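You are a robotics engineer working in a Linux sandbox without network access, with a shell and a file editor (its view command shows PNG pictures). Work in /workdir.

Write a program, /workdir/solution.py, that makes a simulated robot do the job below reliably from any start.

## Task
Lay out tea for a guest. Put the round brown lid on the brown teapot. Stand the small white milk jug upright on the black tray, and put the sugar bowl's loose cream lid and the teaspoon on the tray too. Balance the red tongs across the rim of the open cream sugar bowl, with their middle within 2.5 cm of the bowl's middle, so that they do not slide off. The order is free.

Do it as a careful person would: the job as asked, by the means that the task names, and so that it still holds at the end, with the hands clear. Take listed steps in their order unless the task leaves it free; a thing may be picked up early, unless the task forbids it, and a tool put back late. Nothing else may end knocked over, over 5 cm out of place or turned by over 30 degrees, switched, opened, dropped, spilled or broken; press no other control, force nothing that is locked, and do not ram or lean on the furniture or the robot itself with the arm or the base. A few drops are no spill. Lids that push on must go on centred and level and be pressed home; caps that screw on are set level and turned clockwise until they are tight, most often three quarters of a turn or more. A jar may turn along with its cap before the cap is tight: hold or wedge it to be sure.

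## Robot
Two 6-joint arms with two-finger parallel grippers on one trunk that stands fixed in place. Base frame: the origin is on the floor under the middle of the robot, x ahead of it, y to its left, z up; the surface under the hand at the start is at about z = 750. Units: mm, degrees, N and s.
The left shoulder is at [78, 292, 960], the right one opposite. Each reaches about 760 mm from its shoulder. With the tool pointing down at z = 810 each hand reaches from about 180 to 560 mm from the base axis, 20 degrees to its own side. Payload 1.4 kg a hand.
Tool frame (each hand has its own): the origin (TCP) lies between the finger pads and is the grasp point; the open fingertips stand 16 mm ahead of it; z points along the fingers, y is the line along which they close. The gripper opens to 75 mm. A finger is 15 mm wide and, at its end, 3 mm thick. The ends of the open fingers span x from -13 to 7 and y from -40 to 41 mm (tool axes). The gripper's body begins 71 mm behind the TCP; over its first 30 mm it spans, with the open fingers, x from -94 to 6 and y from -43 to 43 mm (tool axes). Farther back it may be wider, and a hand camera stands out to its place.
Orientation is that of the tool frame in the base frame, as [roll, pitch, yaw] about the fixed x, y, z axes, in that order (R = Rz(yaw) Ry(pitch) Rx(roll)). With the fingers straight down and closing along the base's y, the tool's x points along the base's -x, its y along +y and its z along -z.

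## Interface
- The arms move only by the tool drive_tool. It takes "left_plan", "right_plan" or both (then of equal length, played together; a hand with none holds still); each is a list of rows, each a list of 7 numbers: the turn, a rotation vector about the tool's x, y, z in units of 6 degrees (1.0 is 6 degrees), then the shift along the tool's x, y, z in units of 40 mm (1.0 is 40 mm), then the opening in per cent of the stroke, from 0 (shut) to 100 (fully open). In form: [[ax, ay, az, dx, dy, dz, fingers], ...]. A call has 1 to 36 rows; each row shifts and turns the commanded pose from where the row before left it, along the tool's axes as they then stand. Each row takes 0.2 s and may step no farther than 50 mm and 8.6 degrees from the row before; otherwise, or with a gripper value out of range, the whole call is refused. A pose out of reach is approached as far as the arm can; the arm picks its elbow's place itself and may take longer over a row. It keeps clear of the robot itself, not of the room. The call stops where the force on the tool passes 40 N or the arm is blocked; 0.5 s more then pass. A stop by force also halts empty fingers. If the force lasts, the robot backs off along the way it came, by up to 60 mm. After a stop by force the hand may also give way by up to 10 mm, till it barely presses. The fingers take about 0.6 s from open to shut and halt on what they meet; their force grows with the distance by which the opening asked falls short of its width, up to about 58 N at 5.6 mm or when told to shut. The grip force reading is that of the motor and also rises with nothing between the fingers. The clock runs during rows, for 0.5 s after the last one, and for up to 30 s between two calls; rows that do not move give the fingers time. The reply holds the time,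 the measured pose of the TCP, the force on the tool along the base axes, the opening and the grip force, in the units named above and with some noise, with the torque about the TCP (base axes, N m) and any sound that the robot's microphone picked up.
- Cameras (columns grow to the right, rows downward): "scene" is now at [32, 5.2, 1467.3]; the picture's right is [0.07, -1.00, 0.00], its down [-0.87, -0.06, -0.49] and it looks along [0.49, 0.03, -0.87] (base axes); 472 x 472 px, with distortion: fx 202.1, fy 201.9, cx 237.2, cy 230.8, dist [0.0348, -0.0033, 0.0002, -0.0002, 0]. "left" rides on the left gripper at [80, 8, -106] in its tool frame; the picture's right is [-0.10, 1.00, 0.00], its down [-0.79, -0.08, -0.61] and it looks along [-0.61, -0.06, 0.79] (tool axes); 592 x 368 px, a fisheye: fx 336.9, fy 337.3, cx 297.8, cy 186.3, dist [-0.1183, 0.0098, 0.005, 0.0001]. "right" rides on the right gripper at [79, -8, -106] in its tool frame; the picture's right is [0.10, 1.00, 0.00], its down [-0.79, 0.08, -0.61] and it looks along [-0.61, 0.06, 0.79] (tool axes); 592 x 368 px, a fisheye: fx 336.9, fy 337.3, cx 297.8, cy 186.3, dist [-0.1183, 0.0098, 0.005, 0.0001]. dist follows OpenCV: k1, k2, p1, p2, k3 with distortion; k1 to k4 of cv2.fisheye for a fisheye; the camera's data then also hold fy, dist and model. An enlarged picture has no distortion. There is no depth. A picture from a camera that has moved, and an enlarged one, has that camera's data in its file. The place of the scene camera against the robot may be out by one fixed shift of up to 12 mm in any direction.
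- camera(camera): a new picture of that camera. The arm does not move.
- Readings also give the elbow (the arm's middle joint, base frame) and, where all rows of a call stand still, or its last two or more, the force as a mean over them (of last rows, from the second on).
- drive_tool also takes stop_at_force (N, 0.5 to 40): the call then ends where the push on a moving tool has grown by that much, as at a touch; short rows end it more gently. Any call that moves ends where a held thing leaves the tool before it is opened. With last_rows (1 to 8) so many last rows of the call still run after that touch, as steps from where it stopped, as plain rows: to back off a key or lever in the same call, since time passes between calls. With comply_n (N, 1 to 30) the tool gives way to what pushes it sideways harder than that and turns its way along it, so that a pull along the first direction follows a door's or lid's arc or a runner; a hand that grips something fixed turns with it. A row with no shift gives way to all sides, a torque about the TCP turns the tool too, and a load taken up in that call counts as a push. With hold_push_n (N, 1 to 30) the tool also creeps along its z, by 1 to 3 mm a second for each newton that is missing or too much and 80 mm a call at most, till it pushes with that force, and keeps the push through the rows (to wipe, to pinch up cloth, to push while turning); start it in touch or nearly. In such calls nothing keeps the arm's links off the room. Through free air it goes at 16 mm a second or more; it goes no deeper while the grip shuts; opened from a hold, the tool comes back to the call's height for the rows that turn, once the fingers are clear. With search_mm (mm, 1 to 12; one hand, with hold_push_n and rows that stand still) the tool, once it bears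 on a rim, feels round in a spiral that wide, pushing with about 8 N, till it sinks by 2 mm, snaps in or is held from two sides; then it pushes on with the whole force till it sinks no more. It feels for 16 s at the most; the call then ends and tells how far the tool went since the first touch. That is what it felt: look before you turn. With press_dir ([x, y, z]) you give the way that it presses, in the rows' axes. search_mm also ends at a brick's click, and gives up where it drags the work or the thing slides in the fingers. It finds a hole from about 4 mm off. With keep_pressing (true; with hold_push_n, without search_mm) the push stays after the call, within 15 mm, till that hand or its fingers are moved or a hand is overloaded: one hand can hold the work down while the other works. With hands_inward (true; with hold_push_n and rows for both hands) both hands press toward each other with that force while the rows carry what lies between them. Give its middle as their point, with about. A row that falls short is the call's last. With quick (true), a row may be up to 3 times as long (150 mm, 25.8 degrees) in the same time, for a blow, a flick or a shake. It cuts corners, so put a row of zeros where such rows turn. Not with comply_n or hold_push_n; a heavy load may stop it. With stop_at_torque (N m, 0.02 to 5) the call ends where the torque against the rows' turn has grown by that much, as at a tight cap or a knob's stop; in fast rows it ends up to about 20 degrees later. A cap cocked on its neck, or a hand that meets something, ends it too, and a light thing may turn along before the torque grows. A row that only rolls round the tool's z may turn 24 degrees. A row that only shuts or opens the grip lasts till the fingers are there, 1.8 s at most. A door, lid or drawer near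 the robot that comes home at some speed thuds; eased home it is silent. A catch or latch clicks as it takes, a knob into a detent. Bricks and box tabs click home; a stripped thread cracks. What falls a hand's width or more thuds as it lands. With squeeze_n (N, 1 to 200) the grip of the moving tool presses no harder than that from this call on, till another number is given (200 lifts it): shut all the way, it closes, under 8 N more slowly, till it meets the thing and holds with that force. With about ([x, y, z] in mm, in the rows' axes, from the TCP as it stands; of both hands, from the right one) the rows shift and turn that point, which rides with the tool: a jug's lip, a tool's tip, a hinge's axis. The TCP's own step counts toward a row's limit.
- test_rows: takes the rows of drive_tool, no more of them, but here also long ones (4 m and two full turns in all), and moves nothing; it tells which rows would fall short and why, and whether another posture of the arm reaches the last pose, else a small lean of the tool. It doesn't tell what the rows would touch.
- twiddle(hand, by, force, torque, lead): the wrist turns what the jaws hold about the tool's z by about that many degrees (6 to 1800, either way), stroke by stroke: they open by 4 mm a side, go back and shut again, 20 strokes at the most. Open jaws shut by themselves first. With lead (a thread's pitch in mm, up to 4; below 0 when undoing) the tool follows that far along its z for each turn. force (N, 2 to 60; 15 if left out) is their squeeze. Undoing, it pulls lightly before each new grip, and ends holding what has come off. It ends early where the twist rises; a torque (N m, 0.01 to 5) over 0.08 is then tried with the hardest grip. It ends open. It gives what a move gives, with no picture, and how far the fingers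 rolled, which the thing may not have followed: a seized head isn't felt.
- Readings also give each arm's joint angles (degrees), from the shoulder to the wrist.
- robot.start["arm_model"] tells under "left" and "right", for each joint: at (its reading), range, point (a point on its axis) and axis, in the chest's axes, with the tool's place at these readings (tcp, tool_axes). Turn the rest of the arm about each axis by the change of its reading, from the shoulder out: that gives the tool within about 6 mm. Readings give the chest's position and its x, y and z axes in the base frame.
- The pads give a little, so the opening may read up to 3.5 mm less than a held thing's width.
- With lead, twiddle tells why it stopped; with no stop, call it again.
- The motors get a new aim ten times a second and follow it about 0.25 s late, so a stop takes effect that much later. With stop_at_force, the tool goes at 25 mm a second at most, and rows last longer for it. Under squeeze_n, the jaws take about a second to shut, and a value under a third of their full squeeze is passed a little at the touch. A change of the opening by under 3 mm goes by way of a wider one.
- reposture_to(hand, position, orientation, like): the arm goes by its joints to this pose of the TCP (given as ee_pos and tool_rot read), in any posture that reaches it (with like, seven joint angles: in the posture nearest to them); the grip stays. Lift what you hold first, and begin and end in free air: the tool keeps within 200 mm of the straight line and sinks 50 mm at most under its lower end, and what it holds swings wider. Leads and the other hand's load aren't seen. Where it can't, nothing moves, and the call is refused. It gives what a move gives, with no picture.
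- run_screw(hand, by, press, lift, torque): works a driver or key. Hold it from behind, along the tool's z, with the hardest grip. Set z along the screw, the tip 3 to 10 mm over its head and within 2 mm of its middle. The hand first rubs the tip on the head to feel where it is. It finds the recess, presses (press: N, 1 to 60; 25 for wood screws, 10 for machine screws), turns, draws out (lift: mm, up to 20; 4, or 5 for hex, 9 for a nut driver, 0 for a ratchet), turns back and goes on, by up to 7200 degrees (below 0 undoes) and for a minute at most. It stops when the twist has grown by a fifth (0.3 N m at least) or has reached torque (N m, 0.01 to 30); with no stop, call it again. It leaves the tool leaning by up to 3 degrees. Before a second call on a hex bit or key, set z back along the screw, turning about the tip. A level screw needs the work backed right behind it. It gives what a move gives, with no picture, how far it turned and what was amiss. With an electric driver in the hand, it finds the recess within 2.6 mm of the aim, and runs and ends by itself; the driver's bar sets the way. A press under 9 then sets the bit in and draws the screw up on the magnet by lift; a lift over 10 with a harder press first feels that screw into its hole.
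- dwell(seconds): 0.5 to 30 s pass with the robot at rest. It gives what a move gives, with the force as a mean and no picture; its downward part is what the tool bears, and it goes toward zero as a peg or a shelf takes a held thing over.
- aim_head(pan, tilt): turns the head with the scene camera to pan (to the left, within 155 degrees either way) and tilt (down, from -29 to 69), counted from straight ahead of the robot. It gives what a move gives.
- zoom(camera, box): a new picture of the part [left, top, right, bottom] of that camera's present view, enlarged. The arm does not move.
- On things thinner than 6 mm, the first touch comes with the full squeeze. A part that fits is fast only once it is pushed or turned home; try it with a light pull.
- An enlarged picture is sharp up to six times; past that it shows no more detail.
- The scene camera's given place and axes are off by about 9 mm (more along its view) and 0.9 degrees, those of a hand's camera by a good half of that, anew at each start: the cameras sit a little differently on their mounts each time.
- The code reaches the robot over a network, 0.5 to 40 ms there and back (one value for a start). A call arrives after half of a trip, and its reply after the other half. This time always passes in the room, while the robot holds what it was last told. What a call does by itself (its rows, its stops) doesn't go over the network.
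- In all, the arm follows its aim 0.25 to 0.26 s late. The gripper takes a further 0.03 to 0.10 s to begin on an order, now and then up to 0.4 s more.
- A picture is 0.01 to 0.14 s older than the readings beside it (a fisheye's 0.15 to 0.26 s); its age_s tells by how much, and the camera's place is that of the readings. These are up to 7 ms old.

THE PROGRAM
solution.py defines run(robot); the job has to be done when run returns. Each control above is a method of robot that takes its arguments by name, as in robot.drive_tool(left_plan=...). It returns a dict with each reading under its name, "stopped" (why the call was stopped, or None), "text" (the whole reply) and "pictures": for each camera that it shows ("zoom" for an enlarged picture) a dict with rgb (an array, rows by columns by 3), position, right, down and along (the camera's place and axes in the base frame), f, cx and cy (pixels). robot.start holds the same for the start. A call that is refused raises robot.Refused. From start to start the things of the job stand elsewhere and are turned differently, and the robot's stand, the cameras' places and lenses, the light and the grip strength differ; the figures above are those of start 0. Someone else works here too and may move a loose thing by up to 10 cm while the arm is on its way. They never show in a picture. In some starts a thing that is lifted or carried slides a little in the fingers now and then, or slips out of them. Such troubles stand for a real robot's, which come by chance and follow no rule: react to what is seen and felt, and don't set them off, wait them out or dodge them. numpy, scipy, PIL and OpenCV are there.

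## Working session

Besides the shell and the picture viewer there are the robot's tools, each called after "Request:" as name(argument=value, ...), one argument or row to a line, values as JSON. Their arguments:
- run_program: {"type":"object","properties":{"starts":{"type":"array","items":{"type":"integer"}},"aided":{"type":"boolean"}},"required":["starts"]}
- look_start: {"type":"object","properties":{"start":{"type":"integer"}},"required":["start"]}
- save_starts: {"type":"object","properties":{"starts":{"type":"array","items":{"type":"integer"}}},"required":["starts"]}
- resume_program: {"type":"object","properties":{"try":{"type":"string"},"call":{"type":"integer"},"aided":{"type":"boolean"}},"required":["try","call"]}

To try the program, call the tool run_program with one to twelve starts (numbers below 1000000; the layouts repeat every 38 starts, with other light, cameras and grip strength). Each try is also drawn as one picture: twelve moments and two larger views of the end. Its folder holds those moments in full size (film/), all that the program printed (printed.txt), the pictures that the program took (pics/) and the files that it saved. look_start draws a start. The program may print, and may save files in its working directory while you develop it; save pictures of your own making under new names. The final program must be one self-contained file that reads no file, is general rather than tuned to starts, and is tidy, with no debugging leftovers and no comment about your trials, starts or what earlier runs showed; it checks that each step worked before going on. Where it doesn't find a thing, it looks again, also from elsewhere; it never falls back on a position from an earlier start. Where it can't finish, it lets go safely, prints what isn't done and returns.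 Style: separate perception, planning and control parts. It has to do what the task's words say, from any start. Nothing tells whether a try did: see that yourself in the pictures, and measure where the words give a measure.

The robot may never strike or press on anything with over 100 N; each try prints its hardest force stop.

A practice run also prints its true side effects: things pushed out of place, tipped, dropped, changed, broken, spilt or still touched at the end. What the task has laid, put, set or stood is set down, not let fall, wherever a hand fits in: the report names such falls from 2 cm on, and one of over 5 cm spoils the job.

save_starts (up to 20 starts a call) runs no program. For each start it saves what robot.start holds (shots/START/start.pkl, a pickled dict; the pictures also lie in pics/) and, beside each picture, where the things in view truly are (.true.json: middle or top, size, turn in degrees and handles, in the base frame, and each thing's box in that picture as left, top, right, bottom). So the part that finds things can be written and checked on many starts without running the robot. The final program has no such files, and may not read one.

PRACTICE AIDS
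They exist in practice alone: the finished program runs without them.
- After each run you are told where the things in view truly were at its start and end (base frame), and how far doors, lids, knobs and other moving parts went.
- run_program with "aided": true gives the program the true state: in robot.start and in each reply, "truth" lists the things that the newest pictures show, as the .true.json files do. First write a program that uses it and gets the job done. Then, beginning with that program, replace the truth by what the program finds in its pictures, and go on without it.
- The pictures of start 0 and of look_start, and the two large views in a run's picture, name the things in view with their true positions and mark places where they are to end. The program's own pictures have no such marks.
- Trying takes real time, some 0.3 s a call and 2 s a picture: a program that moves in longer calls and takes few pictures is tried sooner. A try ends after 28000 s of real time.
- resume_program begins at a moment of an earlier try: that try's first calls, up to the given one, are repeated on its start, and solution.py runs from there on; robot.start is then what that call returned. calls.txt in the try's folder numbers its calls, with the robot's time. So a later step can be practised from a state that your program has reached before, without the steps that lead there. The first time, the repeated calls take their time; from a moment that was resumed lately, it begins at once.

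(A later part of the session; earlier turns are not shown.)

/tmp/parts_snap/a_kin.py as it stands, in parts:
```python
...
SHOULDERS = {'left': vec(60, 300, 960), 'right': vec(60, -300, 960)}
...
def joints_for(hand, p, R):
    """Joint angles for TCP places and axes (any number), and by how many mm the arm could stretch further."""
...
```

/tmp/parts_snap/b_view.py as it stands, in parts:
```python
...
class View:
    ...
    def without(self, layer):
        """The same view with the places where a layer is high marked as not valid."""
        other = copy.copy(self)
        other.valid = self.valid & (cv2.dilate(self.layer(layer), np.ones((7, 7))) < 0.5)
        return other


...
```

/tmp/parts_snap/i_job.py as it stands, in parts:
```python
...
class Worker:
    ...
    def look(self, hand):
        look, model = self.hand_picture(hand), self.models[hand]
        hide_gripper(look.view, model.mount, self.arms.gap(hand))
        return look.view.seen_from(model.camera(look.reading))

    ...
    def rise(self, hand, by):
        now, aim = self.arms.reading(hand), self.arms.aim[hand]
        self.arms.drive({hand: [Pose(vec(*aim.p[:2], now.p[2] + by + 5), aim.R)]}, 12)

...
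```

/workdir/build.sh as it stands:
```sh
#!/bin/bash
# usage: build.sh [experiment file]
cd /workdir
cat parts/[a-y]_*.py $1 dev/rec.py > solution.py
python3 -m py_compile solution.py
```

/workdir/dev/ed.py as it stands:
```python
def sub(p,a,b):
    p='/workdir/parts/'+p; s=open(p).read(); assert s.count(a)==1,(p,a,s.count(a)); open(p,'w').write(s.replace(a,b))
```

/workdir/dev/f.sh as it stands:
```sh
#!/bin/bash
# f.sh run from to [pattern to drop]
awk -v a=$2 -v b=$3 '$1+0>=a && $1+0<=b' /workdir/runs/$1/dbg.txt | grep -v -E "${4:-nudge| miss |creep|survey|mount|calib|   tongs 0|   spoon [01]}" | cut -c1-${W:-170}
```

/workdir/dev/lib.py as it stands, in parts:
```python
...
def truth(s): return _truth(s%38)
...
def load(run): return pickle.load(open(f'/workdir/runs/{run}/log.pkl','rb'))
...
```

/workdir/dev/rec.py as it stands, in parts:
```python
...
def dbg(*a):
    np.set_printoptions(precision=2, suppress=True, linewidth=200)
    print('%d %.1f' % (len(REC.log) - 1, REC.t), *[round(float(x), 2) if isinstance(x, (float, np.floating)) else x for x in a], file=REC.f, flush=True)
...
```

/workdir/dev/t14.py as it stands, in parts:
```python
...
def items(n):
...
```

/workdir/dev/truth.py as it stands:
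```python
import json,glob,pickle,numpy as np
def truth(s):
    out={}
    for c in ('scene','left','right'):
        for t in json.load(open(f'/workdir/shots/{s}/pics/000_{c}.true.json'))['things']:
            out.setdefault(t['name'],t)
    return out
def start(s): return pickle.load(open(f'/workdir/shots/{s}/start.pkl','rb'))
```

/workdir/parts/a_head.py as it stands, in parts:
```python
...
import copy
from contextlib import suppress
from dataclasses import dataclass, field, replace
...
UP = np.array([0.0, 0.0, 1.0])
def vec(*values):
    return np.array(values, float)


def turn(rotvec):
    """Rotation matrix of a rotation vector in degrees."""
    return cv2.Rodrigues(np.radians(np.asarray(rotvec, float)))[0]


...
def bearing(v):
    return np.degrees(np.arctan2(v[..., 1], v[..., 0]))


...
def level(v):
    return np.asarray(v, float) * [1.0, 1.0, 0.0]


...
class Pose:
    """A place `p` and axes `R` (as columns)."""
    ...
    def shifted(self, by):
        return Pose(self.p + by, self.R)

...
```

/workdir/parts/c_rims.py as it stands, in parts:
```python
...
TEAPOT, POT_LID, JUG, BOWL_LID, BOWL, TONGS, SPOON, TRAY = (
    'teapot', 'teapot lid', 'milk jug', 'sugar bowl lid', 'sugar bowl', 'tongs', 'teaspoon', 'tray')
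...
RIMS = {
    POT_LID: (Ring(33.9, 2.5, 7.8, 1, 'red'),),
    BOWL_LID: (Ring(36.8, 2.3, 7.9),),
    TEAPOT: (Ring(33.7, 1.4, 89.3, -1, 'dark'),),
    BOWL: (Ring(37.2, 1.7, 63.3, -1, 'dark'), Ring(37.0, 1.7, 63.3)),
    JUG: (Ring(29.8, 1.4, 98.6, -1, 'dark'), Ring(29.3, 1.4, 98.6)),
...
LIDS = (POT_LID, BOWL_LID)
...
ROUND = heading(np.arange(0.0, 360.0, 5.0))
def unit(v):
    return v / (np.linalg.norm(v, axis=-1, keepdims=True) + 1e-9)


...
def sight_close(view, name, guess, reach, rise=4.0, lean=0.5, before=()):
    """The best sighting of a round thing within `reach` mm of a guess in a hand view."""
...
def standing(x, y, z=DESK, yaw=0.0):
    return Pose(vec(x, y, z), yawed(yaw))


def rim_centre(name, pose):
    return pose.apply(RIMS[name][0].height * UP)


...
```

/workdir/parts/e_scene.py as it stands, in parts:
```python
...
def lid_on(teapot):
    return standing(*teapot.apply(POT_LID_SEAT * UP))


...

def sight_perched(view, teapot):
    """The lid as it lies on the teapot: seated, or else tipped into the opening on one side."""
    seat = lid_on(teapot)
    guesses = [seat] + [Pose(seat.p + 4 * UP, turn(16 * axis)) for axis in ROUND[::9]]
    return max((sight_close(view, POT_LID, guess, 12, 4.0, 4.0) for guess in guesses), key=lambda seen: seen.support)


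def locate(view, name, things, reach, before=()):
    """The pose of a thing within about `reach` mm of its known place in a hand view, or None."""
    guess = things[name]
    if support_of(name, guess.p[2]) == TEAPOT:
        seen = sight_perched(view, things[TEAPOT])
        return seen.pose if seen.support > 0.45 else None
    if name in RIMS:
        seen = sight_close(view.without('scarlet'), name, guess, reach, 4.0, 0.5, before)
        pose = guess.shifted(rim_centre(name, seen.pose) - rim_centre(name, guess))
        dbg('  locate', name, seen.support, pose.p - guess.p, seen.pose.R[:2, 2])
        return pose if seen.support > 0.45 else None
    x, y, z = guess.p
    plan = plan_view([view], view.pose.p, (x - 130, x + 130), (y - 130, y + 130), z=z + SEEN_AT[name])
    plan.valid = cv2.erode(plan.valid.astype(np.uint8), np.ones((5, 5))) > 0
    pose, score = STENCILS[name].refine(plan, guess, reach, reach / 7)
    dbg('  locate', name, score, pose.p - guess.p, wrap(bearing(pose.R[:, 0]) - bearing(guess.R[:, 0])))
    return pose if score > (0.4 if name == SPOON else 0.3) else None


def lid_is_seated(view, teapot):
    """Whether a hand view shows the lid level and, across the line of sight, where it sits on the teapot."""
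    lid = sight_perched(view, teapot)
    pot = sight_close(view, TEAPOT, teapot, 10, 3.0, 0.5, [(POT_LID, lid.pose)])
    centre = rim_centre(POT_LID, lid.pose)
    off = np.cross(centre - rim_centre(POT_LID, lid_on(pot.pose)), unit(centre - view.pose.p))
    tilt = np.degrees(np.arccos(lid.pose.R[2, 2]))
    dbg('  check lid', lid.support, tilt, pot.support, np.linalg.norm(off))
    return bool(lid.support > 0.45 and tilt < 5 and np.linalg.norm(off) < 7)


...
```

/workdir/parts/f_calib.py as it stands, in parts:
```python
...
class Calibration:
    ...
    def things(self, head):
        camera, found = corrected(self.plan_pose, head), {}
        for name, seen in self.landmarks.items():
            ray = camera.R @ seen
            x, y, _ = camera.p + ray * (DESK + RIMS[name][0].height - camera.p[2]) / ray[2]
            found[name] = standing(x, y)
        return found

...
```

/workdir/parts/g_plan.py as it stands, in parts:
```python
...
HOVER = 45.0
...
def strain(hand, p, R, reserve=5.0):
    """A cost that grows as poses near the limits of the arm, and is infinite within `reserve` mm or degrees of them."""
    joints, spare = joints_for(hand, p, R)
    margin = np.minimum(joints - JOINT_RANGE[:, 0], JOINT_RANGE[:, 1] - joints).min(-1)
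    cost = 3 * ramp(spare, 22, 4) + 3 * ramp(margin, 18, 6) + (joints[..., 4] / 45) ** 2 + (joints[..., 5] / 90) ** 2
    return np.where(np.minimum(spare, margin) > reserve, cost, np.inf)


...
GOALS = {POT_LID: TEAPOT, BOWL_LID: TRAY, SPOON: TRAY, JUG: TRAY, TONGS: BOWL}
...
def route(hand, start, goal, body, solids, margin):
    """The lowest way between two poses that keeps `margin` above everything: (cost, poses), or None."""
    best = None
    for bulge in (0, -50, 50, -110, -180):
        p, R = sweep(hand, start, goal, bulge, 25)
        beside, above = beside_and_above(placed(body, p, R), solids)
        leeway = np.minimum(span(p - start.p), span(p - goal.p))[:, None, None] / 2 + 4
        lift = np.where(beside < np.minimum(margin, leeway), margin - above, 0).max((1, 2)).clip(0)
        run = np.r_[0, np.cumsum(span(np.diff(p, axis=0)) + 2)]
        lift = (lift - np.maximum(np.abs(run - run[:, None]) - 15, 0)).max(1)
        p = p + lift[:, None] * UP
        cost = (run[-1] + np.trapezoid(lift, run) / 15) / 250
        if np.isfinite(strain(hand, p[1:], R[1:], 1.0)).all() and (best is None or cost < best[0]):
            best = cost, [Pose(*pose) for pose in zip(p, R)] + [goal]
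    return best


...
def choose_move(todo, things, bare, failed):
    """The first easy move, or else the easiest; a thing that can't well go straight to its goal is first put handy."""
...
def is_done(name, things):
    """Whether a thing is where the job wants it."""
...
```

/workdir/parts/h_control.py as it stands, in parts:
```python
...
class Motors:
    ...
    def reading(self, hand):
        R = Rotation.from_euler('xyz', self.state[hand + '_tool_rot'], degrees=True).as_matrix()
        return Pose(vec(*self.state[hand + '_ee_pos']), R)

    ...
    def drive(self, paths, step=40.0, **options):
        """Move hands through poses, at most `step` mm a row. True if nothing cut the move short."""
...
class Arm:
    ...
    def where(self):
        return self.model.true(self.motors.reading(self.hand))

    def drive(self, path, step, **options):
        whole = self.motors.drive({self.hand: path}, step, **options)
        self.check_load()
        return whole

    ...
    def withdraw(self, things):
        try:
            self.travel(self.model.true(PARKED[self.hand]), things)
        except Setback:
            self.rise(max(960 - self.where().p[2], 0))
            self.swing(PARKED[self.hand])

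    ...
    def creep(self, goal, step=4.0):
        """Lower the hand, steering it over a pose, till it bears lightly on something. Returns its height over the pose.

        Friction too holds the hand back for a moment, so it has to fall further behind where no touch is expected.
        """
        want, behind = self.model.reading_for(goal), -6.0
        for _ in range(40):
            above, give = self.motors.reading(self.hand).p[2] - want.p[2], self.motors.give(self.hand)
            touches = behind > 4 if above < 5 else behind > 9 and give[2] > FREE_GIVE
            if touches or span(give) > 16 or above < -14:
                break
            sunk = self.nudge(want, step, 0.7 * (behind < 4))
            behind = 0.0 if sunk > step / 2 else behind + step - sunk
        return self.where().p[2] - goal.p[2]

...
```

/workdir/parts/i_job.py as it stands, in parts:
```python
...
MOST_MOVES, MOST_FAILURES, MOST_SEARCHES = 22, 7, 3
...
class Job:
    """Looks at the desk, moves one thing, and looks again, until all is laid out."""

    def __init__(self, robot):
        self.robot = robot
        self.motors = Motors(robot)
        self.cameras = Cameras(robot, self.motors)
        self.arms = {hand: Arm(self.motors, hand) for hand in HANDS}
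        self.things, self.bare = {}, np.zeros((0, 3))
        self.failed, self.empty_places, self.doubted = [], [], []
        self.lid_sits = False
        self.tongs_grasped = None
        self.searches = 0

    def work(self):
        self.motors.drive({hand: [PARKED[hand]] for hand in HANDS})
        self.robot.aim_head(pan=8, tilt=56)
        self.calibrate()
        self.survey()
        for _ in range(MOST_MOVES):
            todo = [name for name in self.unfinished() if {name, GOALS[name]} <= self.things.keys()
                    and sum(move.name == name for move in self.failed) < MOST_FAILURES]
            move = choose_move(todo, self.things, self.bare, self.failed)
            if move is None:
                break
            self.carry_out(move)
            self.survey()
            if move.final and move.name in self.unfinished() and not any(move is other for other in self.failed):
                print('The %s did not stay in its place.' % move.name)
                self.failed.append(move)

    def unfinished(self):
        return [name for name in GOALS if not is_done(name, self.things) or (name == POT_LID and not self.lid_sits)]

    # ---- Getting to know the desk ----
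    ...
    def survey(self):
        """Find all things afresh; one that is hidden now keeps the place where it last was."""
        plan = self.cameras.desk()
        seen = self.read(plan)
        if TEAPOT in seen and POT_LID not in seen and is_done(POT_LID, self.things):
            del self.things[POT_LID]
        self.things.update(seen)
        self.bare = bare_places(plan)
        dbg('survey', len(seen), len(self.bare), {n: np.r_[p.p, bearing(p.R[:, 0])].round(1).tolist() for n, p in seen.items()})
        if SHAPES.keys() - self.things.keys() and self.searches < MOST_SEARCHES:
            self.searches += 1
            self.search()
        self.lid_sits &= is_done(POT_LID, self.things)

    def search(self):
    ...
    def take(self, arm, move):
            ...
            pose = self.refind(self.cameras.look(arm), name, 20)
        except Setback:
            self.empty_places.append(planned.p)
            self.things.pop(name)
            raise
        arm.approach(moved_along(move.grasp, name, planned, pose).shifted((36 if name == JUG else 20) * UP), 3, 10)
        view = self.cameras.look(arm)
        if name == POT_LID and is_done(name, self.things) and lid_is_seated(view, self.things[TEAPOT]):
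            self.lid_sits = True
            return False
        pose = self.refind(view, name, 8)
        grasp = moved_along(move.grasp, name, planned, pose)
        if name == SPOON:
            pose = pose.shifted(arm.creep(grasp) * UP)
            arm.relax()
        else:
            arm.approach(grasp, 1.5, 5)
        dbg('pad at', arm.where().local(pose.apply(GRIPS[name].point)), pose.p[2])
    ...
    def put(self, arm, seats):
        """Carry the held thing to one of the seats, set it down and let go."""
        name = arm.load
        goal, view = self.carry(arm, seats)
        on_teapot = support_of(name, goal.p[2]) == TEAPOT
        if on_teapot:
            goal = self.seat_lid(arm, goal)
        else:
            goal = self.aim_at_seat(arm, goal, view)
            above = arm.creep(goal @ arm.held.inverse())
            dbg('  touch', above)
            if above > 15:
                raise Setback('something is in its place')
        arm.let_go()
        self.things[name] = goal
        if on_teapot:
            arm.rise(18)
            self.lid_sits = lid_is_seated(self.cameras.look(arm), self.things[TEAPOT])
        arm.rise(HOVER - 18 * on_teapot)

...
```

View /workdir/v/a.png

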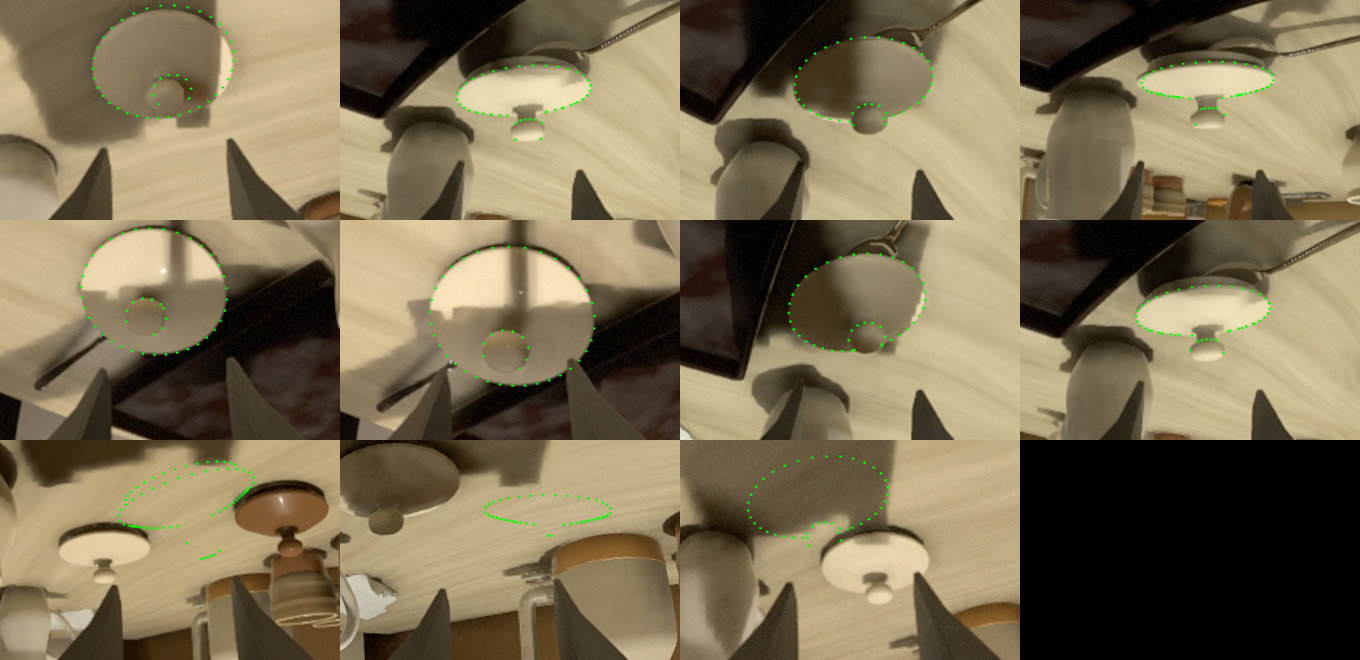

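```bash
cd /workdir/dev; python3 - <<'E'
from ed import sub
sub('e_scene.py','''def sight_perched(view, teapot):
    """The lid as it lies on the teapot: seated, or else tipped into the opening on one side."""
    seat = lid_on(teapot)
    guesses = [seat] + [Pose(seat.p + 4 * UP, turn(16 * axis)) for axis in ROUND[::9]]
    return max((sight_close(view, POT_LID, guess, 12, 4.0, 4.0) for guess in guesses), key=lambda seen: seen.support)
''','''def sight_tipped(view, name, place, reach):
    """A lid that may lie askew, as on the edge of the teapot's opening or on another thing."""
    guesses = [standing(*place)] + [Pose(place + 4 * UP, turn(16 * axis)) for axis in ROUND[::9]]
    return max((sight_close(view, name, guess, reach, 4.0, 4.0) for guess in guesses), key=lambda seen: seen.support)
''')
sub('e_scene.py','''        seen = sight_perched(view, things[TEAPOT])
        return seen.pose if seen.support > 0.45 else None
    if name in RIMS:
        seen = sight_close(view.without('scarlet'), name, guess, reach, 4.0, 0.5, before)
        pose = guess.shifted(rim_centre(name, seen.pose) - rim_centre(name, guess))
        dbg('  locate', name, seen.support, pose.p - guess.p, seen.pose.R[:2, 2])
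''','''        seen = sight_tipped(view, name, lid_on(things[TEAPOT]).p, 12)
        return seen.pose if seen.support > 0.45 else None
    if name in RIMS:
        view = view.without('scarlet')
        seen = sight_close(view, name, guess, reach, 4.0, 0.5, before)
        pose = guess.shifted(rim_centre(name, seen.pose) - rim_centre(name, guess))
        dbg('  locate', name, seen.support, pose.p - guess.p, seen.pose.R[:2, 2])
        if name in LIDS and seen.support < 0.7:
            tipped = sight_tipped(view, name, guess.p, reach)
            dbg('  tipped', tipped.support, tipped.pose.p - guess.p, tipped.pose.R[:2, 2])
            if tipped.support > max(seen.support + 0.12, 0.55):
                return tipped.pose
''')
sub('e_scene.py',"lid = sight_perched(view, teapot)","lid = sight_tipped(view, POT_LID, lid_on(teapot).p, 12)")
sub('i_job.py',"        self.lid_sits = False\n","        self.settled = set()\n")
sub('i_job.py',"""            todo = [name for name in self.unfinished() if {name, GOALS[name]} <= self.things.keys()
                    and sum(move.name == name for move in self.failed) < MOST_FAILURES]
            move = choose_move(todo, self.things, self.bare, self.failed)
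""","""            failures = Counter(move.name for move in self.failed)
            todo = [name for name in sorted(self.unfinished(), key=lambda name: failures[name] // 2)
                    if {name, GOALS[name]} <= self.things.keys() and failures[name] < MOST_FAILURES]
            move = choose_move(todo, self.things, self.bare, self.failed)
""")
sub('i_job.py',"""        return [name for name in GOALS if not is_done(name, self.things) or (name == POT_LID and not self.lid_sits)]
""","""        return [name for name in GOALS if name not in self.settled]
""")
sub('i_job.py',"        self.lid_sits &= is_done(POT_LID, self.things)\n","        self.settled = {name for name in self.settled if is_done(name, self.things)}\n")
sub('i_job.py',"            self.lid_sits = True\n","            self.settled.add(name)\n")
sub('i_job.py',"""        if on_teapot:
            arm.rise(18)
            self.lid_sits = lid_is_seated(self.cameras.look(arm), self.things[TEAPOT])
        arm.rise(HOVER - 18 * on_teapot)
""","""        if on_teapot:
            arm.rise(18)
        if not on_teapot or lid_is_seated(self.cameras.look(arm), self.things[TEAPOT]):
            self.settled.add(name)
        arm.rise(HOVER - 18 * on_teapot)
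""")
sub('i_job.py','''    """Looks at the desk, moves one thing, and looks again, until all is laid out."""''','''    """Looks at the desk, moves one thing, and looks again, until all is laid out.

    A thing is `settled` once a hand has set it down and as long as the head sees it in its place.
    """''')
sub('a_head.py',"from contextlib","from collections import Counter\nfrom contextlib")
E
W=170 ./f.sh 021_start14 343 366 'survey'
```

```text
343 345.2     nudge [-1.44  2.46 -6.52] [ 5.72 -2.95 16.22] 4.0 [0.3, -1.6, 2.3]
344        TRUE teaspoon [ 398. -163.  764.    7.] -57.0 
344 345.9     nudge [-2.14  3.36 -5.22] [ 6.42 -3.85 18.92] 4.0 [-0.1, -0.9, 3.4]
345        TRUE teaspoon [ 399. -165.  763.    6.] -57.0 
345 346.6   touch 4.17
346        TRUE teaspoon [ 398. -165.  767.    7.] -57.0 
347        TRUE teaspoon [ 399. -163.  762.   13.] -57.0 
347 349.4     nudge [-0.01  0.02 24.05] [ 2.3 -1.3  8.5] -7.0 [-2.3, 3.3, 0.5]
348 350.1     nudge [ 1.09 -1.38 23.65] [1.21 0.09 1.9 ] -7.0 [1.0, -0.8, -0.2]
349 350.8     nudge [ 0.09 -0.28 13.85] [ 1.45 -0.04  4.7 ] -7.0 [-3.6, 4.5, -1.5]
350 351.5     nudge [-0.41 -0.78  8.05] [1.89 0.65 3.5 ] -6.44 [-5.3, 8.6, -0.8]
351 352.3     nudge [ 0.39 -1.08  7.35] [ 1.38  1.5  -2.24] -5.88 [0.1, -0.1, -1.9]
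352 353.0     nudge [ 0.79 -1.08  3.35] [ 0.71  2.26 -4.12] -2.68 [5.9, -7.8, -1.4]
355 355.6       stop: ch, approached as far as the arm can: row 2 (row 2: the arm can't take that pose from this posture; short by 20.0 mm and 0.0 degrees)
355 355.6     nudge [ 20.09 -27.1   35.93] [0. 0. 0.] -7.0 [-2.5, 2.2, -0.5]
356 356.3       stop: ch, approached as far as the arm can: row 1 (row 1: the arm can't take that pose from this posture; short by 12.0 mm and 0.0 degrees)
357 357.0       stop: ch, approached as far as the arm can: row 1 (row 1: the arm can't take that pose from this posture; short by 6.0 mm and 0.0 degrees)
```

```bash
cd /workdir/dev; python3 - <<'E'
from lib import *
L=load('021_start14')
for i in range(352,361):
    t,d=L[i]
    if t!='drive_tool': print(i,t); continue
    R=Rotation.from_euler('xyz',d['left_tool_rot'],degrees=True).as_matrix(); j,sp=joints_for('left',vec(*d['left_ee_pos']),R)
    print(i,len(d['args'].get('left_plan',[])),d['time_s'],d['left_ee_pos'],d['left_joint angles'],round(sp,1),d['stopped'],np.array(d['args']['left_plan'])[:3,3:6].round(2).tolist())
print(L[355][1]['text'][:500])
E
```

```text
352 1 353.0 [380.2, -152.5, 810.4] [53.6, 65.1, 0.0, 43.3, 51.0, 86.6, 0.7] 17.2 None [[-0.07, -0.01, -0.13]]
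353 1 353.7 [381.0, -153.3, 815.4] [53.6, 65.0, 0.0, 42.5, 51.7, 86.6, 0.7] 16.0 None [[-0.05, -0.0, -0.05]]
354 2 354.6 [381.8, -154.1, 836.4] [53.6, 64.5, 0.0, 38.7, 55.6, 86.6, 0.7] 12.2 None [[-0.09, -0.01, -0.23], [-0.09, -0.01, -0.23]]
355 27 355.6 [383.7, -153.8, 870.7] [53.4, 71.3, 0.0, 17.3, 70.7, 86.5, 0.6] 0.2 None [[-0.35, -0.01, -0.61], [-0.35, -0.01, -0.61], [0.53, 0.63, -0.21]]
356 2 356.3 [385.2, -156.1, 875.4] [53.4, 71.7, 0.0, 15.6, 71.1, 86.5, 0.6] 0.0 None [[-0.31, -0.0, 0.02], [-0.31, -0.0, 0.02]]
357 6 357.0 [381.0, -150.9, 868.9] [53.5, 73.1, 0.0, 13.8, 73.4, 86.6, 0.6] -0.1 None [[-0.13, -0.02, -0.33], [-0.13, -0.02, -0.33], [-0.13, -0.02, -0.33]]
358 23 362.2 [221.8, 478.5, 987.7] [-48.8, 3.1, 0.0, 99.8, 77.6, 87.6, -3.7] 138.4 None [[0.29, 0.73, -0.27], [0.26, 0.75, -0.25], [0.22, 0.77, -0.23]]
359 camera
360 zoom
time_s: 355.6
left_ee_pos: [383.7, -153.8, 870.7]
left_tool_rot: [-176.3, 20.7, 127.2]
left_wrist_force: [-2.5, 2.2, -0.5]
left_torque: [-0.05, -0.04, -0.01]
left_finger_gap: 36.2
left_gripper_force: 0.1
left_joint angles: [53.4, 71.3, 0.0, 17.3, 70.7, 86.5, 0.6]
left_elbow: [221.0, 83.0, 1045.1]
left hand out of reach, approached as far as the arm can: row 2 (row 2: the arm can't take that pose from this posture; short by 20.0 mm and 0.0 degrees)
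right_ee_pos: [222.2, -481.2, 996.3]
right_tool_
```

```bash
cd /workdir/dev; python3 - <<'E'
from ed import sub
sub('g_plan.py',"""        if np.isfinite(strain(hand, p[1:], R[1:], 1.0)).all() and (best is None or cost < best[0]):
""","""        new = slice(int(lift[0] < 10), None)
        if np.isfinite(strain(hand, p[new], R[new], 1.0)).all() and (best is None or cost < best[0]):
""")
sub('h_control.py',"""            self.rise(max(960 - self.where().p[2], 0))
""","""            now = self.motors.reading(self.hand)
            inward = unit(level(SHOULDERS[self.hand] - now.p))
            self.drive([now.shifted(max(950 - now.p[2], 0) * (UP + 0.4 * inward))], 20)
""")
E
for r in 021_start16 021_start26 021_start29 021_start21; do echo $r; grep -E 'touch|MOVE|pad at' ../runs/$r/dbg.txt | cut -c1-120; done
```

```text
021_start16
40 34.3 MOVE teapot lid left 3.67 True 45.0 [618.43 248.   790.07] [678.06 401.88 834.  ]
60 61.9 pad at [0.22 0.87 8.64] 751.15
123 113.7 MOVE sugar bowl lid left 2.51 True 35.0 [624.63  76.34 788.19] [402.96 -99.71 755.  ]
141 138.4 pad at [-0.31  0.07 11.43] 751.94
167 163.5   touch 4.59
185 177.3 MOVE teaspoon right 3.4 True 10.0 [395.11  71.87 767.85] [ 429.71 -198.85  755.  ]
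212 208.3 pad at [ 2.09 -1.03 15.79] 743.94
240 234.9   touch -10.57
257 245.0 MOVE milk jug right 5.02 True 55.0 [666.68 -43.85 833.74] [ 445.04 -253.85  755.  ]
281 272.7 pad at [-2.88  0.7   9.15] 748.28
312 301.2   touch 1.85
329 310.9 MOVE tongs left 3.7 True 5.0 [496.58 392.64 773.96] [446.43 228.19 809.  ]
346 335.7 pad at [-0.67  0.93  9.74] 750.0
373 363.1   touch -3.61
021_start26
40 35.8 MOVE teapot lid left 4.98 True 50.0 [520.25 230.   789.43] [699.26 474.35 834.  ]
56 59.9 pad at [ 1.33 -0.05 10.45] 747.98
106 102.0 MOVE sugar bowl lid left 2.69 True 35.0 [628.88 112.58 788.19] [ 379.27 -144.87  755.  ]
125 127.1 pad at [ 0.37 -0.13 10.78] 749.84
150 152.0   touch 2.48
168 165.2 MOVE teaspoon right 2.43 True 10.0 [398.75   8.42 767.85] [ 432.22 -222.9   755.  ]
190 191.8 pad at [ 2.26 -1.24 14.44] 747.22
216 217.5   touch -5.76
234 228.7 MOVE milk jug right 5.83 True 50.0 [613.43 -15.29 834.43] [ 413.18 -305.33  755.  ]
252 252.2 pad at [-1.49 -0.88  9.62] 749.81
283 281.5   touch 3.88
300 292.3 MOVE tongs left 2.81 True 5.0 [518.25 422.68 773.96] [295.54 187.47 809.  ]
318 315.6 pad at [ 0.51 -0.55 10.2 ] 750.0
347 344.5   touch -7.85
021_start29
40 33.7 MOVE teapot lid left 2.08 True 30.0 [540.42 203.79 791.66] [545.62 409.52 834.  ]
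59 59.0 pad at [ 0.99 -0.26  9.99] 749.32
110 100.1 MOVE sugar bowl lid left 2.49 True 25.0 [534.17  87.03 789.06] [ 323.05 -192.42  755.  ]
130 124.1 pad at [-1.55 -0.19  8.3 ] 751.72
156 148.9   touch 8.12
174 163.4 MOVE teaspoon right 3.35 True 10.0 [348.69  35.42 767.85] [ 358.   -272.89  755.  ]
199 189.3 MOVE teaspoon right 3.69 True -5.0 [332.84 -23.44 767.96] [ 356.   -275.33  755.  ]
221 215.1 pad at [-1.05  1.61 11.24] 746.83
246 238.4   touch -5.49
263 249.1 MOVE milk jug right 3.1 True 35.0 [555.03 -18.84 836.19] [ 354.95 -355.33  755.  ]
280 270.1 pad at [ 0.07  0.21 10.42] 747.81
311 297.9   touch 1.08
328 307.2 MOVE tongs left 3.09 True 10.0 [370.45 480.71 773.85] [289.17 254.31 809.  ]
346 329.9 pad at [ 0.02 -0.62 11.16] 750.0
372 355.7   touch 6.29
021_start21
40 35.3 MOVE teapot lid left 1.77 True 35.0 [510.44 118.45 791.19] [637.76 295.46 834.  ]
58 61.7 pad at [ 0.19  0.12 11.5 ] 749.3
106 102.0 MOVE sugar bowl lid left 6.44 True 45.0 [621.27   1.82 787.07] [ 364.17 -247.25  755.  ]
131 128.9 MOVE sugar bowl lid left 7.83 True 40.0 [568.71 -27.89 787.66] [ 364.17 -247.25  755.  ]
149 153.9 pad at [ 0.45  0.3  11.92] 751.63
178 182.6   touch 9.41
197 197.4 MOVE teaspoon right 4.25 True 10.0 [401.56 -28.66 767.85] [ 399.96 -347.33  755.  ]
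219 224.4 pad at [17.48 -1.69 11.65] 747.56
245 249.2   touch -4.18
263 259.7 MOVE milk jug right 3.03 True 25.0 [ 529.11 -117.14  837.06] [ 399.83 -407.33  755.  ]
280 283.2 pad at [-0.8  -0.1   9.18] 747.79
308 314.8   touch 2.93
325 324.4 MOVE tongs left 2.27 True 5.0 [400.68 346.91 773.96] [374.57  79.1  809.  ]
342 347.1 pad at [-0.05 -0.27 11.36] 750.0
367 372.9   touch -3.49
```

```bash
cd /workdir/dev; python3 - <<'E'
from ed import sub
sub('h_control.py',"or above < -14:","or above < -18:")
E
cat > e30.py <<'E'


_read = Job.read
def _hiding_read(self, plan):
    seen = _read(self, plan)
    x = round([t for t in self.robot.start['truth'] if t['name'] == 'teaspoon'][0]['centre'][0])
    hide = [(SPOON,), (JUG, TONGS), (POT_LID, SPOON), (BOWL_LID, BOWL), (TEAPOT, TRAY)][x % 5]
    if plan.pose.p[2] > 1300 and not self.searches:
        dbg('HIDE', hide)
        for n in hide: seen.pop(n, None)
    else:
        dbg('SEEN', {n: np.r_[p.p, bearing(p.R[:, 0])].round(0).tolist() for n, p in seen.items()})
    return seen
Job.read = _hiding_read
E
cd ..; ./build.sh dev/e30.py; cd dev; python3 - <<'E'
from lib import *
for s in (30,32,35,37,17): print(s, truth(s)['teaspoon'] if isinstance(truth(s),dict) else None)
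E
```

```text
30 {'name': 'teaspoon', 'centre': [281.0, -55.0, 757.0], 'size': [140.0, 29.0, 14.0], 'yaw': -75.0, 'tilt': 0, 'foot_top_z': [750.0, 764.0], 'handles': [[276.0, -36.0, 757.0]], 'box': [236, 256, 274, 271]}
32 {'name': 'teaspoon', 'centre': [383.0, -8.0, 757.0], 'size': [140.0, 29.0, 14.0], 'yaw': 57.0, 'tilt': 0, 'foot_top_z': [750.0, 764.0], 'handles': [[373.0, -24.0, 757.0]], 'box': [232, 199, 265, 223]}
35 {'name': 'teaspoon', 'centre': [363.0, 15.0, 757.0], 'size': [140.0, 29.0, 14.0], 'yaw': -133.0, 'tilt': 0, 'foot_top_z': [750.0, 764.0], 'handles': [[376.0, 29.0, 757.0]], 'box': [226, 232, 256, 260]}
37 {'name': 'teaspoon', 'centre': [369.0, -9.0, 757.0], 'size': [140.0, 29.0, 14.0], 'yaw': -170.0, 'tilt': 0, 'foot_top_z': [750.0, 764.0], 'handles': [[388.0, -5.0, 757.0]], 'box': [239, 233, 248, 264]}
17 {'name': 'teaspoon', 'centre': [461.0, 38.0, 757.0], 'size': [140.0, 29.0, 14.0], 'yaw': 6.0, 'tilt': 0, 'foot_top_z': [750.0, 764.0], 'handles': [[442.0, 36.0, 757.0]], 'box': [219, 190, 226, 221]}
```

Request:
run_program(
  starts=[30,32,35,37,55,52],
  aided=true,
)

```text
start 30: the program ran to its end; ended at 431 s after 391 calls; force stops 0; side effects: none; picture: runs/022_start30/film.png
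truly, at the start (base frame, mm): teapot lid middle [519.0, 156.0, 770.0], turned -78.0 degrees; teapot middle [484.0, 363.0, 797.0], turned 29.0 degrees; milk jug middle [508.0, -110.0, 800.0], turned 0.0 degrees; tea tray top [360.0, -320.0, 755.0], turned -90.0 degrees; sugar bowl lid middle [515.0, 2.0, 768.0], turned 75.0 degrees; teaspoon middle [281.0, -55.0, 757.0], turned -75.0 degrees; tongs middle [327.0, 368.0, 765.0], turned -90.0 degrees; sugar bowl middle [316.0, 150.0, 782.0], turned 84.0 degrees; leather tray middle [360.0, -320.0, 761.0], turned -90.0 degrees; mobile phone middle [563.0, 529.0, 755.0], turned -84.0 degrees; top desk drawer middle [409.0, 30.0, 613.0], slid to 0.0 (shut 0.0, open 360.0)
truly, at the end (base frame, mm): teapot lid middle [489.0, 365.0, 854.0], turned -42.0 degrees; teapot middle [484.0, 363.0, 797.0], turned 29.0 degrees; milk jug middle [379.0, -406.0, 805.0], turned -32.0 degrees; tea tray top [360.0, -320.0, 755.0], turned -90.0 degrees; sugar bowl lid middle [331.0, -239.0, 773.0], turned 44.0 degrees; teaspoon middle [364.0, -339.0, 762.0], turned 173.0 degrees; tongs middle [306.0, 147.0, 824.0], turned 150.0 degrees; sugar bowl middle [316.0, 150.0, 782.0], turned 84.0 degrees; leather tray middle [360.0, -320.0, 761.0], turned -90.0 degrees; tea bag middle [497.0, -560.0, 760.0]; tea bag middle [560.0, -558.0, 760.0]; mobile phone middle [563.0, 529.0, 755.0], turned -84.0 degrees; bamboo dish middle [560.0, -558.0, 757.0], turned -89.0 degrees
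truly, parts that move: top desk drawer slides from 0 (shut) to 360 (open) mm: 0 at the start, 0 to 0 on the way, 0 at the end; kettle lid turns from 0 (shut) to 80 (open) degrees: 0 at the start, 0 to 0 on the way, 0 at the end; kettle switch turns from 0 (shut) to 14 (open) degrees: 0 at the start, 0 to 0 on the way, 0 at the end; desk light switch rocker turns from -7 (shut) to 7 (open) degrees: 7 at the start, 7 to 7 on the way, 7 at the end; kettle lid button slides from 0 (shut) to 3 (open) mm: -0 at the start, -0 to -0 on the way, -0 at the end; earbud case lid turns from 0 (shut) to 100 (open) degrees: -0 at the start, -0 to -0 on the way, -0 at the end; middle desk drawer slides from 0 (shut) to 360 (open) mm: 0 at the start, 0 to 0 on the way, 0 at the end
Tea is laid out.

start 32: the program ran to its end; ended at 649 s after 643 calls; force stops 0; side effects: none; picture: runs/022_start32/film.png
truly, at the start (base frame, mm): teapot lid middle [452.0, 129.0, 770.0], turned -5.0 degrees; teapot middle [577.0, 350.0, 797.0], turned 0.0 degrees; milk jug middle [510.0, -93.0, 800.0], turned -178.0 degrees; tea tray top [297.0, -272.0, 755.0], turned 84.0 degrees; sugar bowl lid middle [495.0, 16.0, 768.0], turned -165.0 degrees; teaspoon middle [383.0, -8.0, 757.0], turned 57.0 degrees; tongs middle [349.0, 417.0, 765.0], turned -90.0 degrees; sugar bowl middle [264.0, 243.0, 782.0], turned -80.0 degrees; leather tray middle [297.0, -272.0, 761.0], turned 84.0 degrees; top desk drawer middle [409.0, 80.0, 613.0], slid to 0.0 (shut 0.0, open 360.0); cleaning cloth middle [645.0, -261.0, 755.0], its own corners [[497.0, -212.0, 751.0], [633.0, -395.0, 751.0], [776.0, -320.0, 754.0], [644.0, -142.0, 773.0]], 66% lying open; stoneware cup middle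 [718.0, 187.0, 785.0], turned 111.0 degrees; stoneware cup middle [719.0, 275.0, 785.0], turned 44.0 degrees
truly, at the end (base frame, mm): teapot lid middle [581.0, 352.0, 854.0], turned 70.0 degrees; teapot middle [577.0, 350.0, 797.0], turned 0.0 degrees; milk jug middle [313.0, -393.0, 805.0], turned -144.0 degrees; tea tray top [297.0, -272.0, 755.0], turned 84.0 degrees; sugar bowl lid middle [286.0, -187.0, 773.0], turned 161.0 degrees; teaspoon middle [317.0, -276.0, 762.0], turned 50.0 degrees; tongs middle [256.0, 251.0, 824.0], turned 113.0 degrees; sugar bowl middle [264.0, 243.0, 782.0], turned -80.0 degrees; leather tray middle [297.0, -272.0, 761.0], turned 84.0 degrees; tea bag middle [497.0, -510.0, 760.0]; tea bag middle [560.0, -508.0, 760.0]; bamboo dish middle [560.0, -508.0, 757.0], turned -89.0 degrees; mobile phone middle [563.0, 579.0, 755.0], turned -84.0 degrees
truly, parts that move: top desk drawer slides from 0 (shut) to 360 (open) mm: 0 at the start, 0 to 0 on the way, 0 at the end; kettle lid turns from 0 (shut) to 80 (open) degrees: 0 at the start, 0 to 0 on the way, 0 at the end; kettle lid button slides from 0 (shut) to 3 (open) mm: -0 at the start, -0 to -0 on the way, -0 at the end; kettle switch turns from 0 (shut) to 14 (open) degrees: 0 at the start, 0 to 0 on the way, 0 at the end; desk light switch rocker turns from -7 (shut) to 7 (open) degrees: 7 at the start, 7 to 7 on the way, 7 at the end; earbud case lid turns from 0 (shut) to 100 (open) degrees: -0 at the start, -0 to -0 on the way, -0 at the end; middle desk drawer slides from 0 (shut) to 360 (open) mm: 0 at the start, 0 to 0 on the way, 0 at the end
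Moving the teapot lid: the teapot lid is not in the hand (0 mm between the fingers).
Moving the teapot lid: the teapot lid is not in the hand (0 mm between the fingers).
Moving the sugar bowl lid: the sugar bowl lid is not where it was.
Moving the teaspoon: the tray is not where it was.
Moving the teapot lid: the teapot lid is not in the hand (0 mm between the fingers).
Moving the milk jug: the right arm was stopped.
Tea is laid out.

start 35: the program ran to its end; ended at 526 s after 532 calls; force stops 0; side effects: none; picture: runs/022_start35/film.png
truly, at the start (base frame, mm): teapot lid middle [488.0, 180.0, 770.0], turned 164.0 degrees; teapot middle [517.0, 401.0, 797.0], turned -82.0 degrees; milk jug middle [532.0, -9.0, 800.0], turned -109.0 degrees; tea tray top [336.0, -271.0, 755.0], turned -90.0 degrees; sugar bowl lid middle [602.0, 127.0, 768.0], turned 148.0 degrees; teaspoon middle [363.0, 15.0, 757.0], turned -133.0 degrees; tongs middle [293.0, 427.0, 765.0], turned -90.0 degrees; sugar bowl middle [248.0, 263.0, 782.0], turned -79.0 degrees; leather tray middle [336.0, -271.0, 761.0], turned -90.0 degrees; top desk drawer middle [409.0, 80.0, 613.0], slid to 0.0 (shut 0.0, open 360.0); stoneware cup middle [718.0, 187.0, 785.0], turned 111.0 degrees; stoneware cup middle [719.0, 275.0, 785.0], turned 44.0 degrees; kettle lid middle [763.0, 77.0, 896.0], turned to 0.0 degrees (shut 0.0, open 80.0)
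truly, at the end (base frame, mm): teapot lid middle [417.0, 394.0, 854.0], turned 175.0 degrees; teapot middle [418.0, 397.0, 797.0], turned -79.0 degrees; milk jug middle [365.0, -366.0, 805.0], turned 162.0 degrees; tea tray top [336.0, -271.0, 755.0], turned -90.0 degrees; sugar bowl lid middle [309.0, -197.0, 773.0], turned 101.0 degrees; teaspoon middle [338.0, -293.0, 762.0], turned 180.0 degrees; tongs middle [247.0, 272.0, 824.0], turned 68.0 degrees; sugar bowl middle [248.0, 263.0, 782.0], turned -79.0 degrees; leather tray middle [336.0, -271.0, 761.0], turned -90.0 degrees; tea bag middle [497.0, -510.0, 760.0]; tea bag middle [560.0, -508.0, 760.0]; bamboo dish middle [560.0, -508.0, 757.0], turned -89.0 degrees; mobile phone middle [563.0, 579.0, 755.0], turned -84.0 degrees
truly, parts that move: top desk drawer slides from 0 (shut) to 360 (open) mm: 0 at the start, 0 to 0 on the way, 0 at the end; kettle lid turns from 0 (shut) to 80 (open) degrees: 0 at the start, 0 to 0 on the way, 0 at the end; kettle switch turns from 0 (shut) to 14 (open) degrees: 0 at the start, 0 to 0 on the way, 0 at the end; kettle lid button slides from 0 (shut) to 3 (open) mm: -0 at the start, -0 to -0 on the way, -0 at the end; desk light switch rocker turns from -7 (shut) to 7 (open) degrees: 7 at the start, 7 to 7 on the way, 7 at the end; earbud case lid turns from 0 (shut) to 100 (open) degrees: -0 at the start, -0 to -0 on the way, -0 at the end; middle desk drawer slides from 0 (shut) to 360 (open) mm: 0 at the start, 0 to 0 on the way, 0 at the end
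Moving the teapot lid: the teapot is not where it was.
Moving the milk jug: something is in its place.
Tea is laid out.

start 37: the program ran to its end; ended at 408 s after 437 calls; force stops 0; side effects: none; picture: runs/022_start37/film.png
truly, at the start (base frame, mm): teapot lid middle [538.0, 165.0, 770.0], turned 165.0 degrees; teapot middle [590.0, 364.0, 797.0], turned -61.0 degrees; milk jug middle [558.0, -60.0, 800.0], turned 0.0 degrees; tea tray top [353.0, -233.0, 755.0], turned -84.0 degrees; sugar bowl lid middle [524.0, 50.0, 768.0], turned 59.0 degrees; teaspoon middle [369.0, -9.0, 757.0], turned -170.0 degrees; tongs middle [448.0, 353.0, 765.0], turned -90.0 degrees; sugar bowl middle [354.0, 96.0, 782.0], turned 67.0 degrees; leather tray middle [353.0, -233.0, 761.0], turned -84.0 degrees; top desk drawer middle [459.0, 80.0, 613.0], slid to 0.0 (shut 0.0, open 360.0); mobile phone middle [613.0, 579.0, 755.0], turned -84.0 degrees
truly, at the end (base frame, mm): teapot lid middle [593.0, 362.0, 854.0], turned -173.0 degrees; teapot middle [590.0, 364.0, 797.0], turned -60.0 degrees; milk jug middle [398.0, -319.0, 805.0], turned -31.0 degrees; tea tray top [353.0, -233.0, 755.0], turned -84.0 degrees; sugar bowl lid middle [331.0, -159.0, 773.0], turned 8.0 degrees; teaspoon middle [352.0, -255.0, 762.0], turned -172.0 degrees; tongs middle [342.0, 97.0, 824.0], turned 146.0 degrees; sugar bowl middle [354.0, 96.0, 782.0], turned 67.0 degrees; leather tray middle [353.0, -233.0, 761.0], turned -84.0 degrees; tea bag middle [547.0, -510.0, 760.0]
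truly, parts that move: top desk drawer slides from 0 (shut) to 360 (open) mm: 0 at the start, 0 to 0 on the way, 0 at the end; kettle lid turns from 0 (shut) to 80 (open) degrees: 0 at the start, 0 to 0 on the way, 0 at the end; kettle switch turns from 0 (shut) to 14 (open) degrees: 0 at the start, 0 to 0 on the way, 0 at the end; desk light switch rocker turns from -7 (shut) to 7 (open) degrees: 7 at the start, 7 to 7 on the way, 7 at the end; kettle lid button slides from 0 (shut) to 3 (open) mm: -0 at the start, -0 to -0 on the way, -0 at the end; earbud case lid turns from 0 (shut) to 100 (open) degrees: -0 at the start, -0 to -0 on the way, -0 at the end; middle desk drawer slides from 0 (shut) to 360 (open) mm: 0 at the start, 0 to 0 on the way, 0 at the end
Tea is laid out.

start 55: the program ran to its end; ended at 438 s after 427 calls; force stops 0; side effects: none; picture: runs/022_start55/film.png
truly, at the start (base frame, mm): teapot lid middle [575.0, 227.0, 770.0], turned -176.0 degrees; teapot middle [677.0, 350.0, 797.0], turned 0.0 degrees; milk jug middle [608.0, -60.0, 800.0], turned 0.0 degrees; tea tray top [402.0, -271.0, 755.0], turned 85.0 degrees; sugar bowl lid middle [591.0, 34.0, 768.0], turned 85.0 degrees; teaspoon middle [461.0, 38.0, 757.0], turned 6.0 degrees; tongs middle [389.0, 338.0, 765.0], turned -90.0 degrees; sugar bowl middle [454.0, 131.0, 782.0], turned 162.0 degrees; leather tray middle [402.0, -271.0, 761.0], turned 85.0 degrees
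truly, at the end (base frame, mm): teapot lid middle [678.0, 350.0, 854.0], turned -163.0 degrees; teapot middle [677.0, 350.0, 797.0], turned 0.0 degrees; milk jug middle [422.0, -356.0, 805.0], turned -19.0 degrees; tea tray top [403.0, -272.0, 755.0], turned 85.0 degrees; sugar bowl lid middle [380.0, -185.0, 773.0], turned 3.0 degrees; teaspoon middle [421.0, -265.0, 762.0], turned 25.0 degrees; tongs middle [448.0, 127.0, 824.0], turned 157.0 degrees; sugar bowl middle [454.0, 131.0, 782.0], turned 163.0 degrees; leather tray middle [403.0, -272.0, 761.0], turned 85.0 degrees; tea bag middle [597.0, -510.0, 760.0]
truly, parts that move: top desk drawer slides from 0 (shut) to 360 (open) mm: 0 at the start, 0 to 0 on the way, 0 at the end; kettle lid turns from 0 (shut) to 80 (open) degrees: 0 at the start, 0 to 0 on the way, 0 at the end; desk light switch rocker turns from -7 (shut) to 7 (open) degrees: 7 at the start, 7 to 7 on the way, 7 at the end; kettle switch turns from 0 (shut) to 14 (open) degrees: 0 at the start, 0 to 0 on the way, 0 at the end; kettle lid button slides from 0 (shut) to 3 (open) mm: -0 at the start, -0 to -0 on the way, -0 at the end; earbud case lid turns from 0 (shut) to 100 (open) degrees: -0 at the start, -0 to -0 on the way, -0 at the end; middle desk drawer slides from 0 (shut) to 360 (open) mm: 0 at the start, 0 to 0 on the way, 0 at the end
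Moving the sugar bowl lid: the sugar bowl lid is not in the hand (0 mm between the fingers).
Tea is laid out.

start 52: the program ran to its end; ended at 382 s after 396 calls; force stops 0; side effects: none; picture: runs/022_start52/film.png
truly, at the start (base frame, mm): teapot lid middle [617.0, 255.0, 770.0], turned -19.0 degrees; teapot middle [633.0, 432.0, 797.0], turned 86.0 degrees; milk jug middle [572.0, -1.0, 800.0], turned -7.0 degrees; tea tray top [410.0, -220.0, 755.0], turned -90.0 degrees; sugar bowl lid middle [520.0, 143.0, 768.0], turned -76.0 degrees; teaspoon middle [369.0, -4.0, 757.0], turned -18.0 degrees; tongs middle [389.0, 379.0, 765.0], turned -90.0 degrees; sugar bowl middle [357.0, 185.0, 782.0], turned -68.0 degrees; leather tray middle [410.0, -220.0, 761.0], turned -90.0 degrees
truly, at the end (base frame, mm): teapot lid middle [635.0, 436.0, 854.0], turned -2.0 degrees; teapot middle [633.0, 432.0, 797.0], turned 86.0 degrees; milk jug middle [442.0, -309.0, 805.0], turned -41.0 degrees; tea tray top [410.0, -220.0, 755.0], turned -90.0 degrees; sugar bowl lid middle [382.0, -143.0, 773.0], turned -91.0 degrees; teaspoon middle [429.0, -219.0, 762.0], turned 34.0 degrees; tongs middle [349.0, 183.0, 824.0], turned 158.0 degrees; sugar bowl middle [357.0, 185.0, 782.0], turned -68.0 degrees; leather tray middle [410.0, -220.0, 761.0], turned -90.0 degrees; tea bag middle [547.0, -460.0, 760.0]
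truly, parts that move: top desk drawer slides from 0 (shut) to 360 (open) mm: 0 at the start, 0 to 0 on the way, 0 at the end; kettle lid turns from 0 (shut) to 80 (open) degrees: 0 at the start, 0 to 0 on the way, 0 at the end; kettle switch turns from 0 (shut) to 14 (open) degrees: 0 at the start, 0 to 0 on the way, 0 at the end; desk light switch rocker turns from -7 (shut) to 7 (open) degrees: 7 at the start, 7 to 7 on the way, 7 at the end; kettle lid button slides from 0 (shut) to 3 (open) mm: -0 at the start, -0 to -0 on the way, -0 at the end; earbud case lid turns from 0 (shut) to 100 (open) degrees: -0 at the start, -0 to -0 on the way, -0 at the end; middle desk drawer slides from 0 (shut) to 360 (open) mm: 0 at the start, 0 to 0 on the way, 0 at the end
Moving the sugar bowl lid: the sugar bowl lid is not where it was.
Tea is laid out.
```

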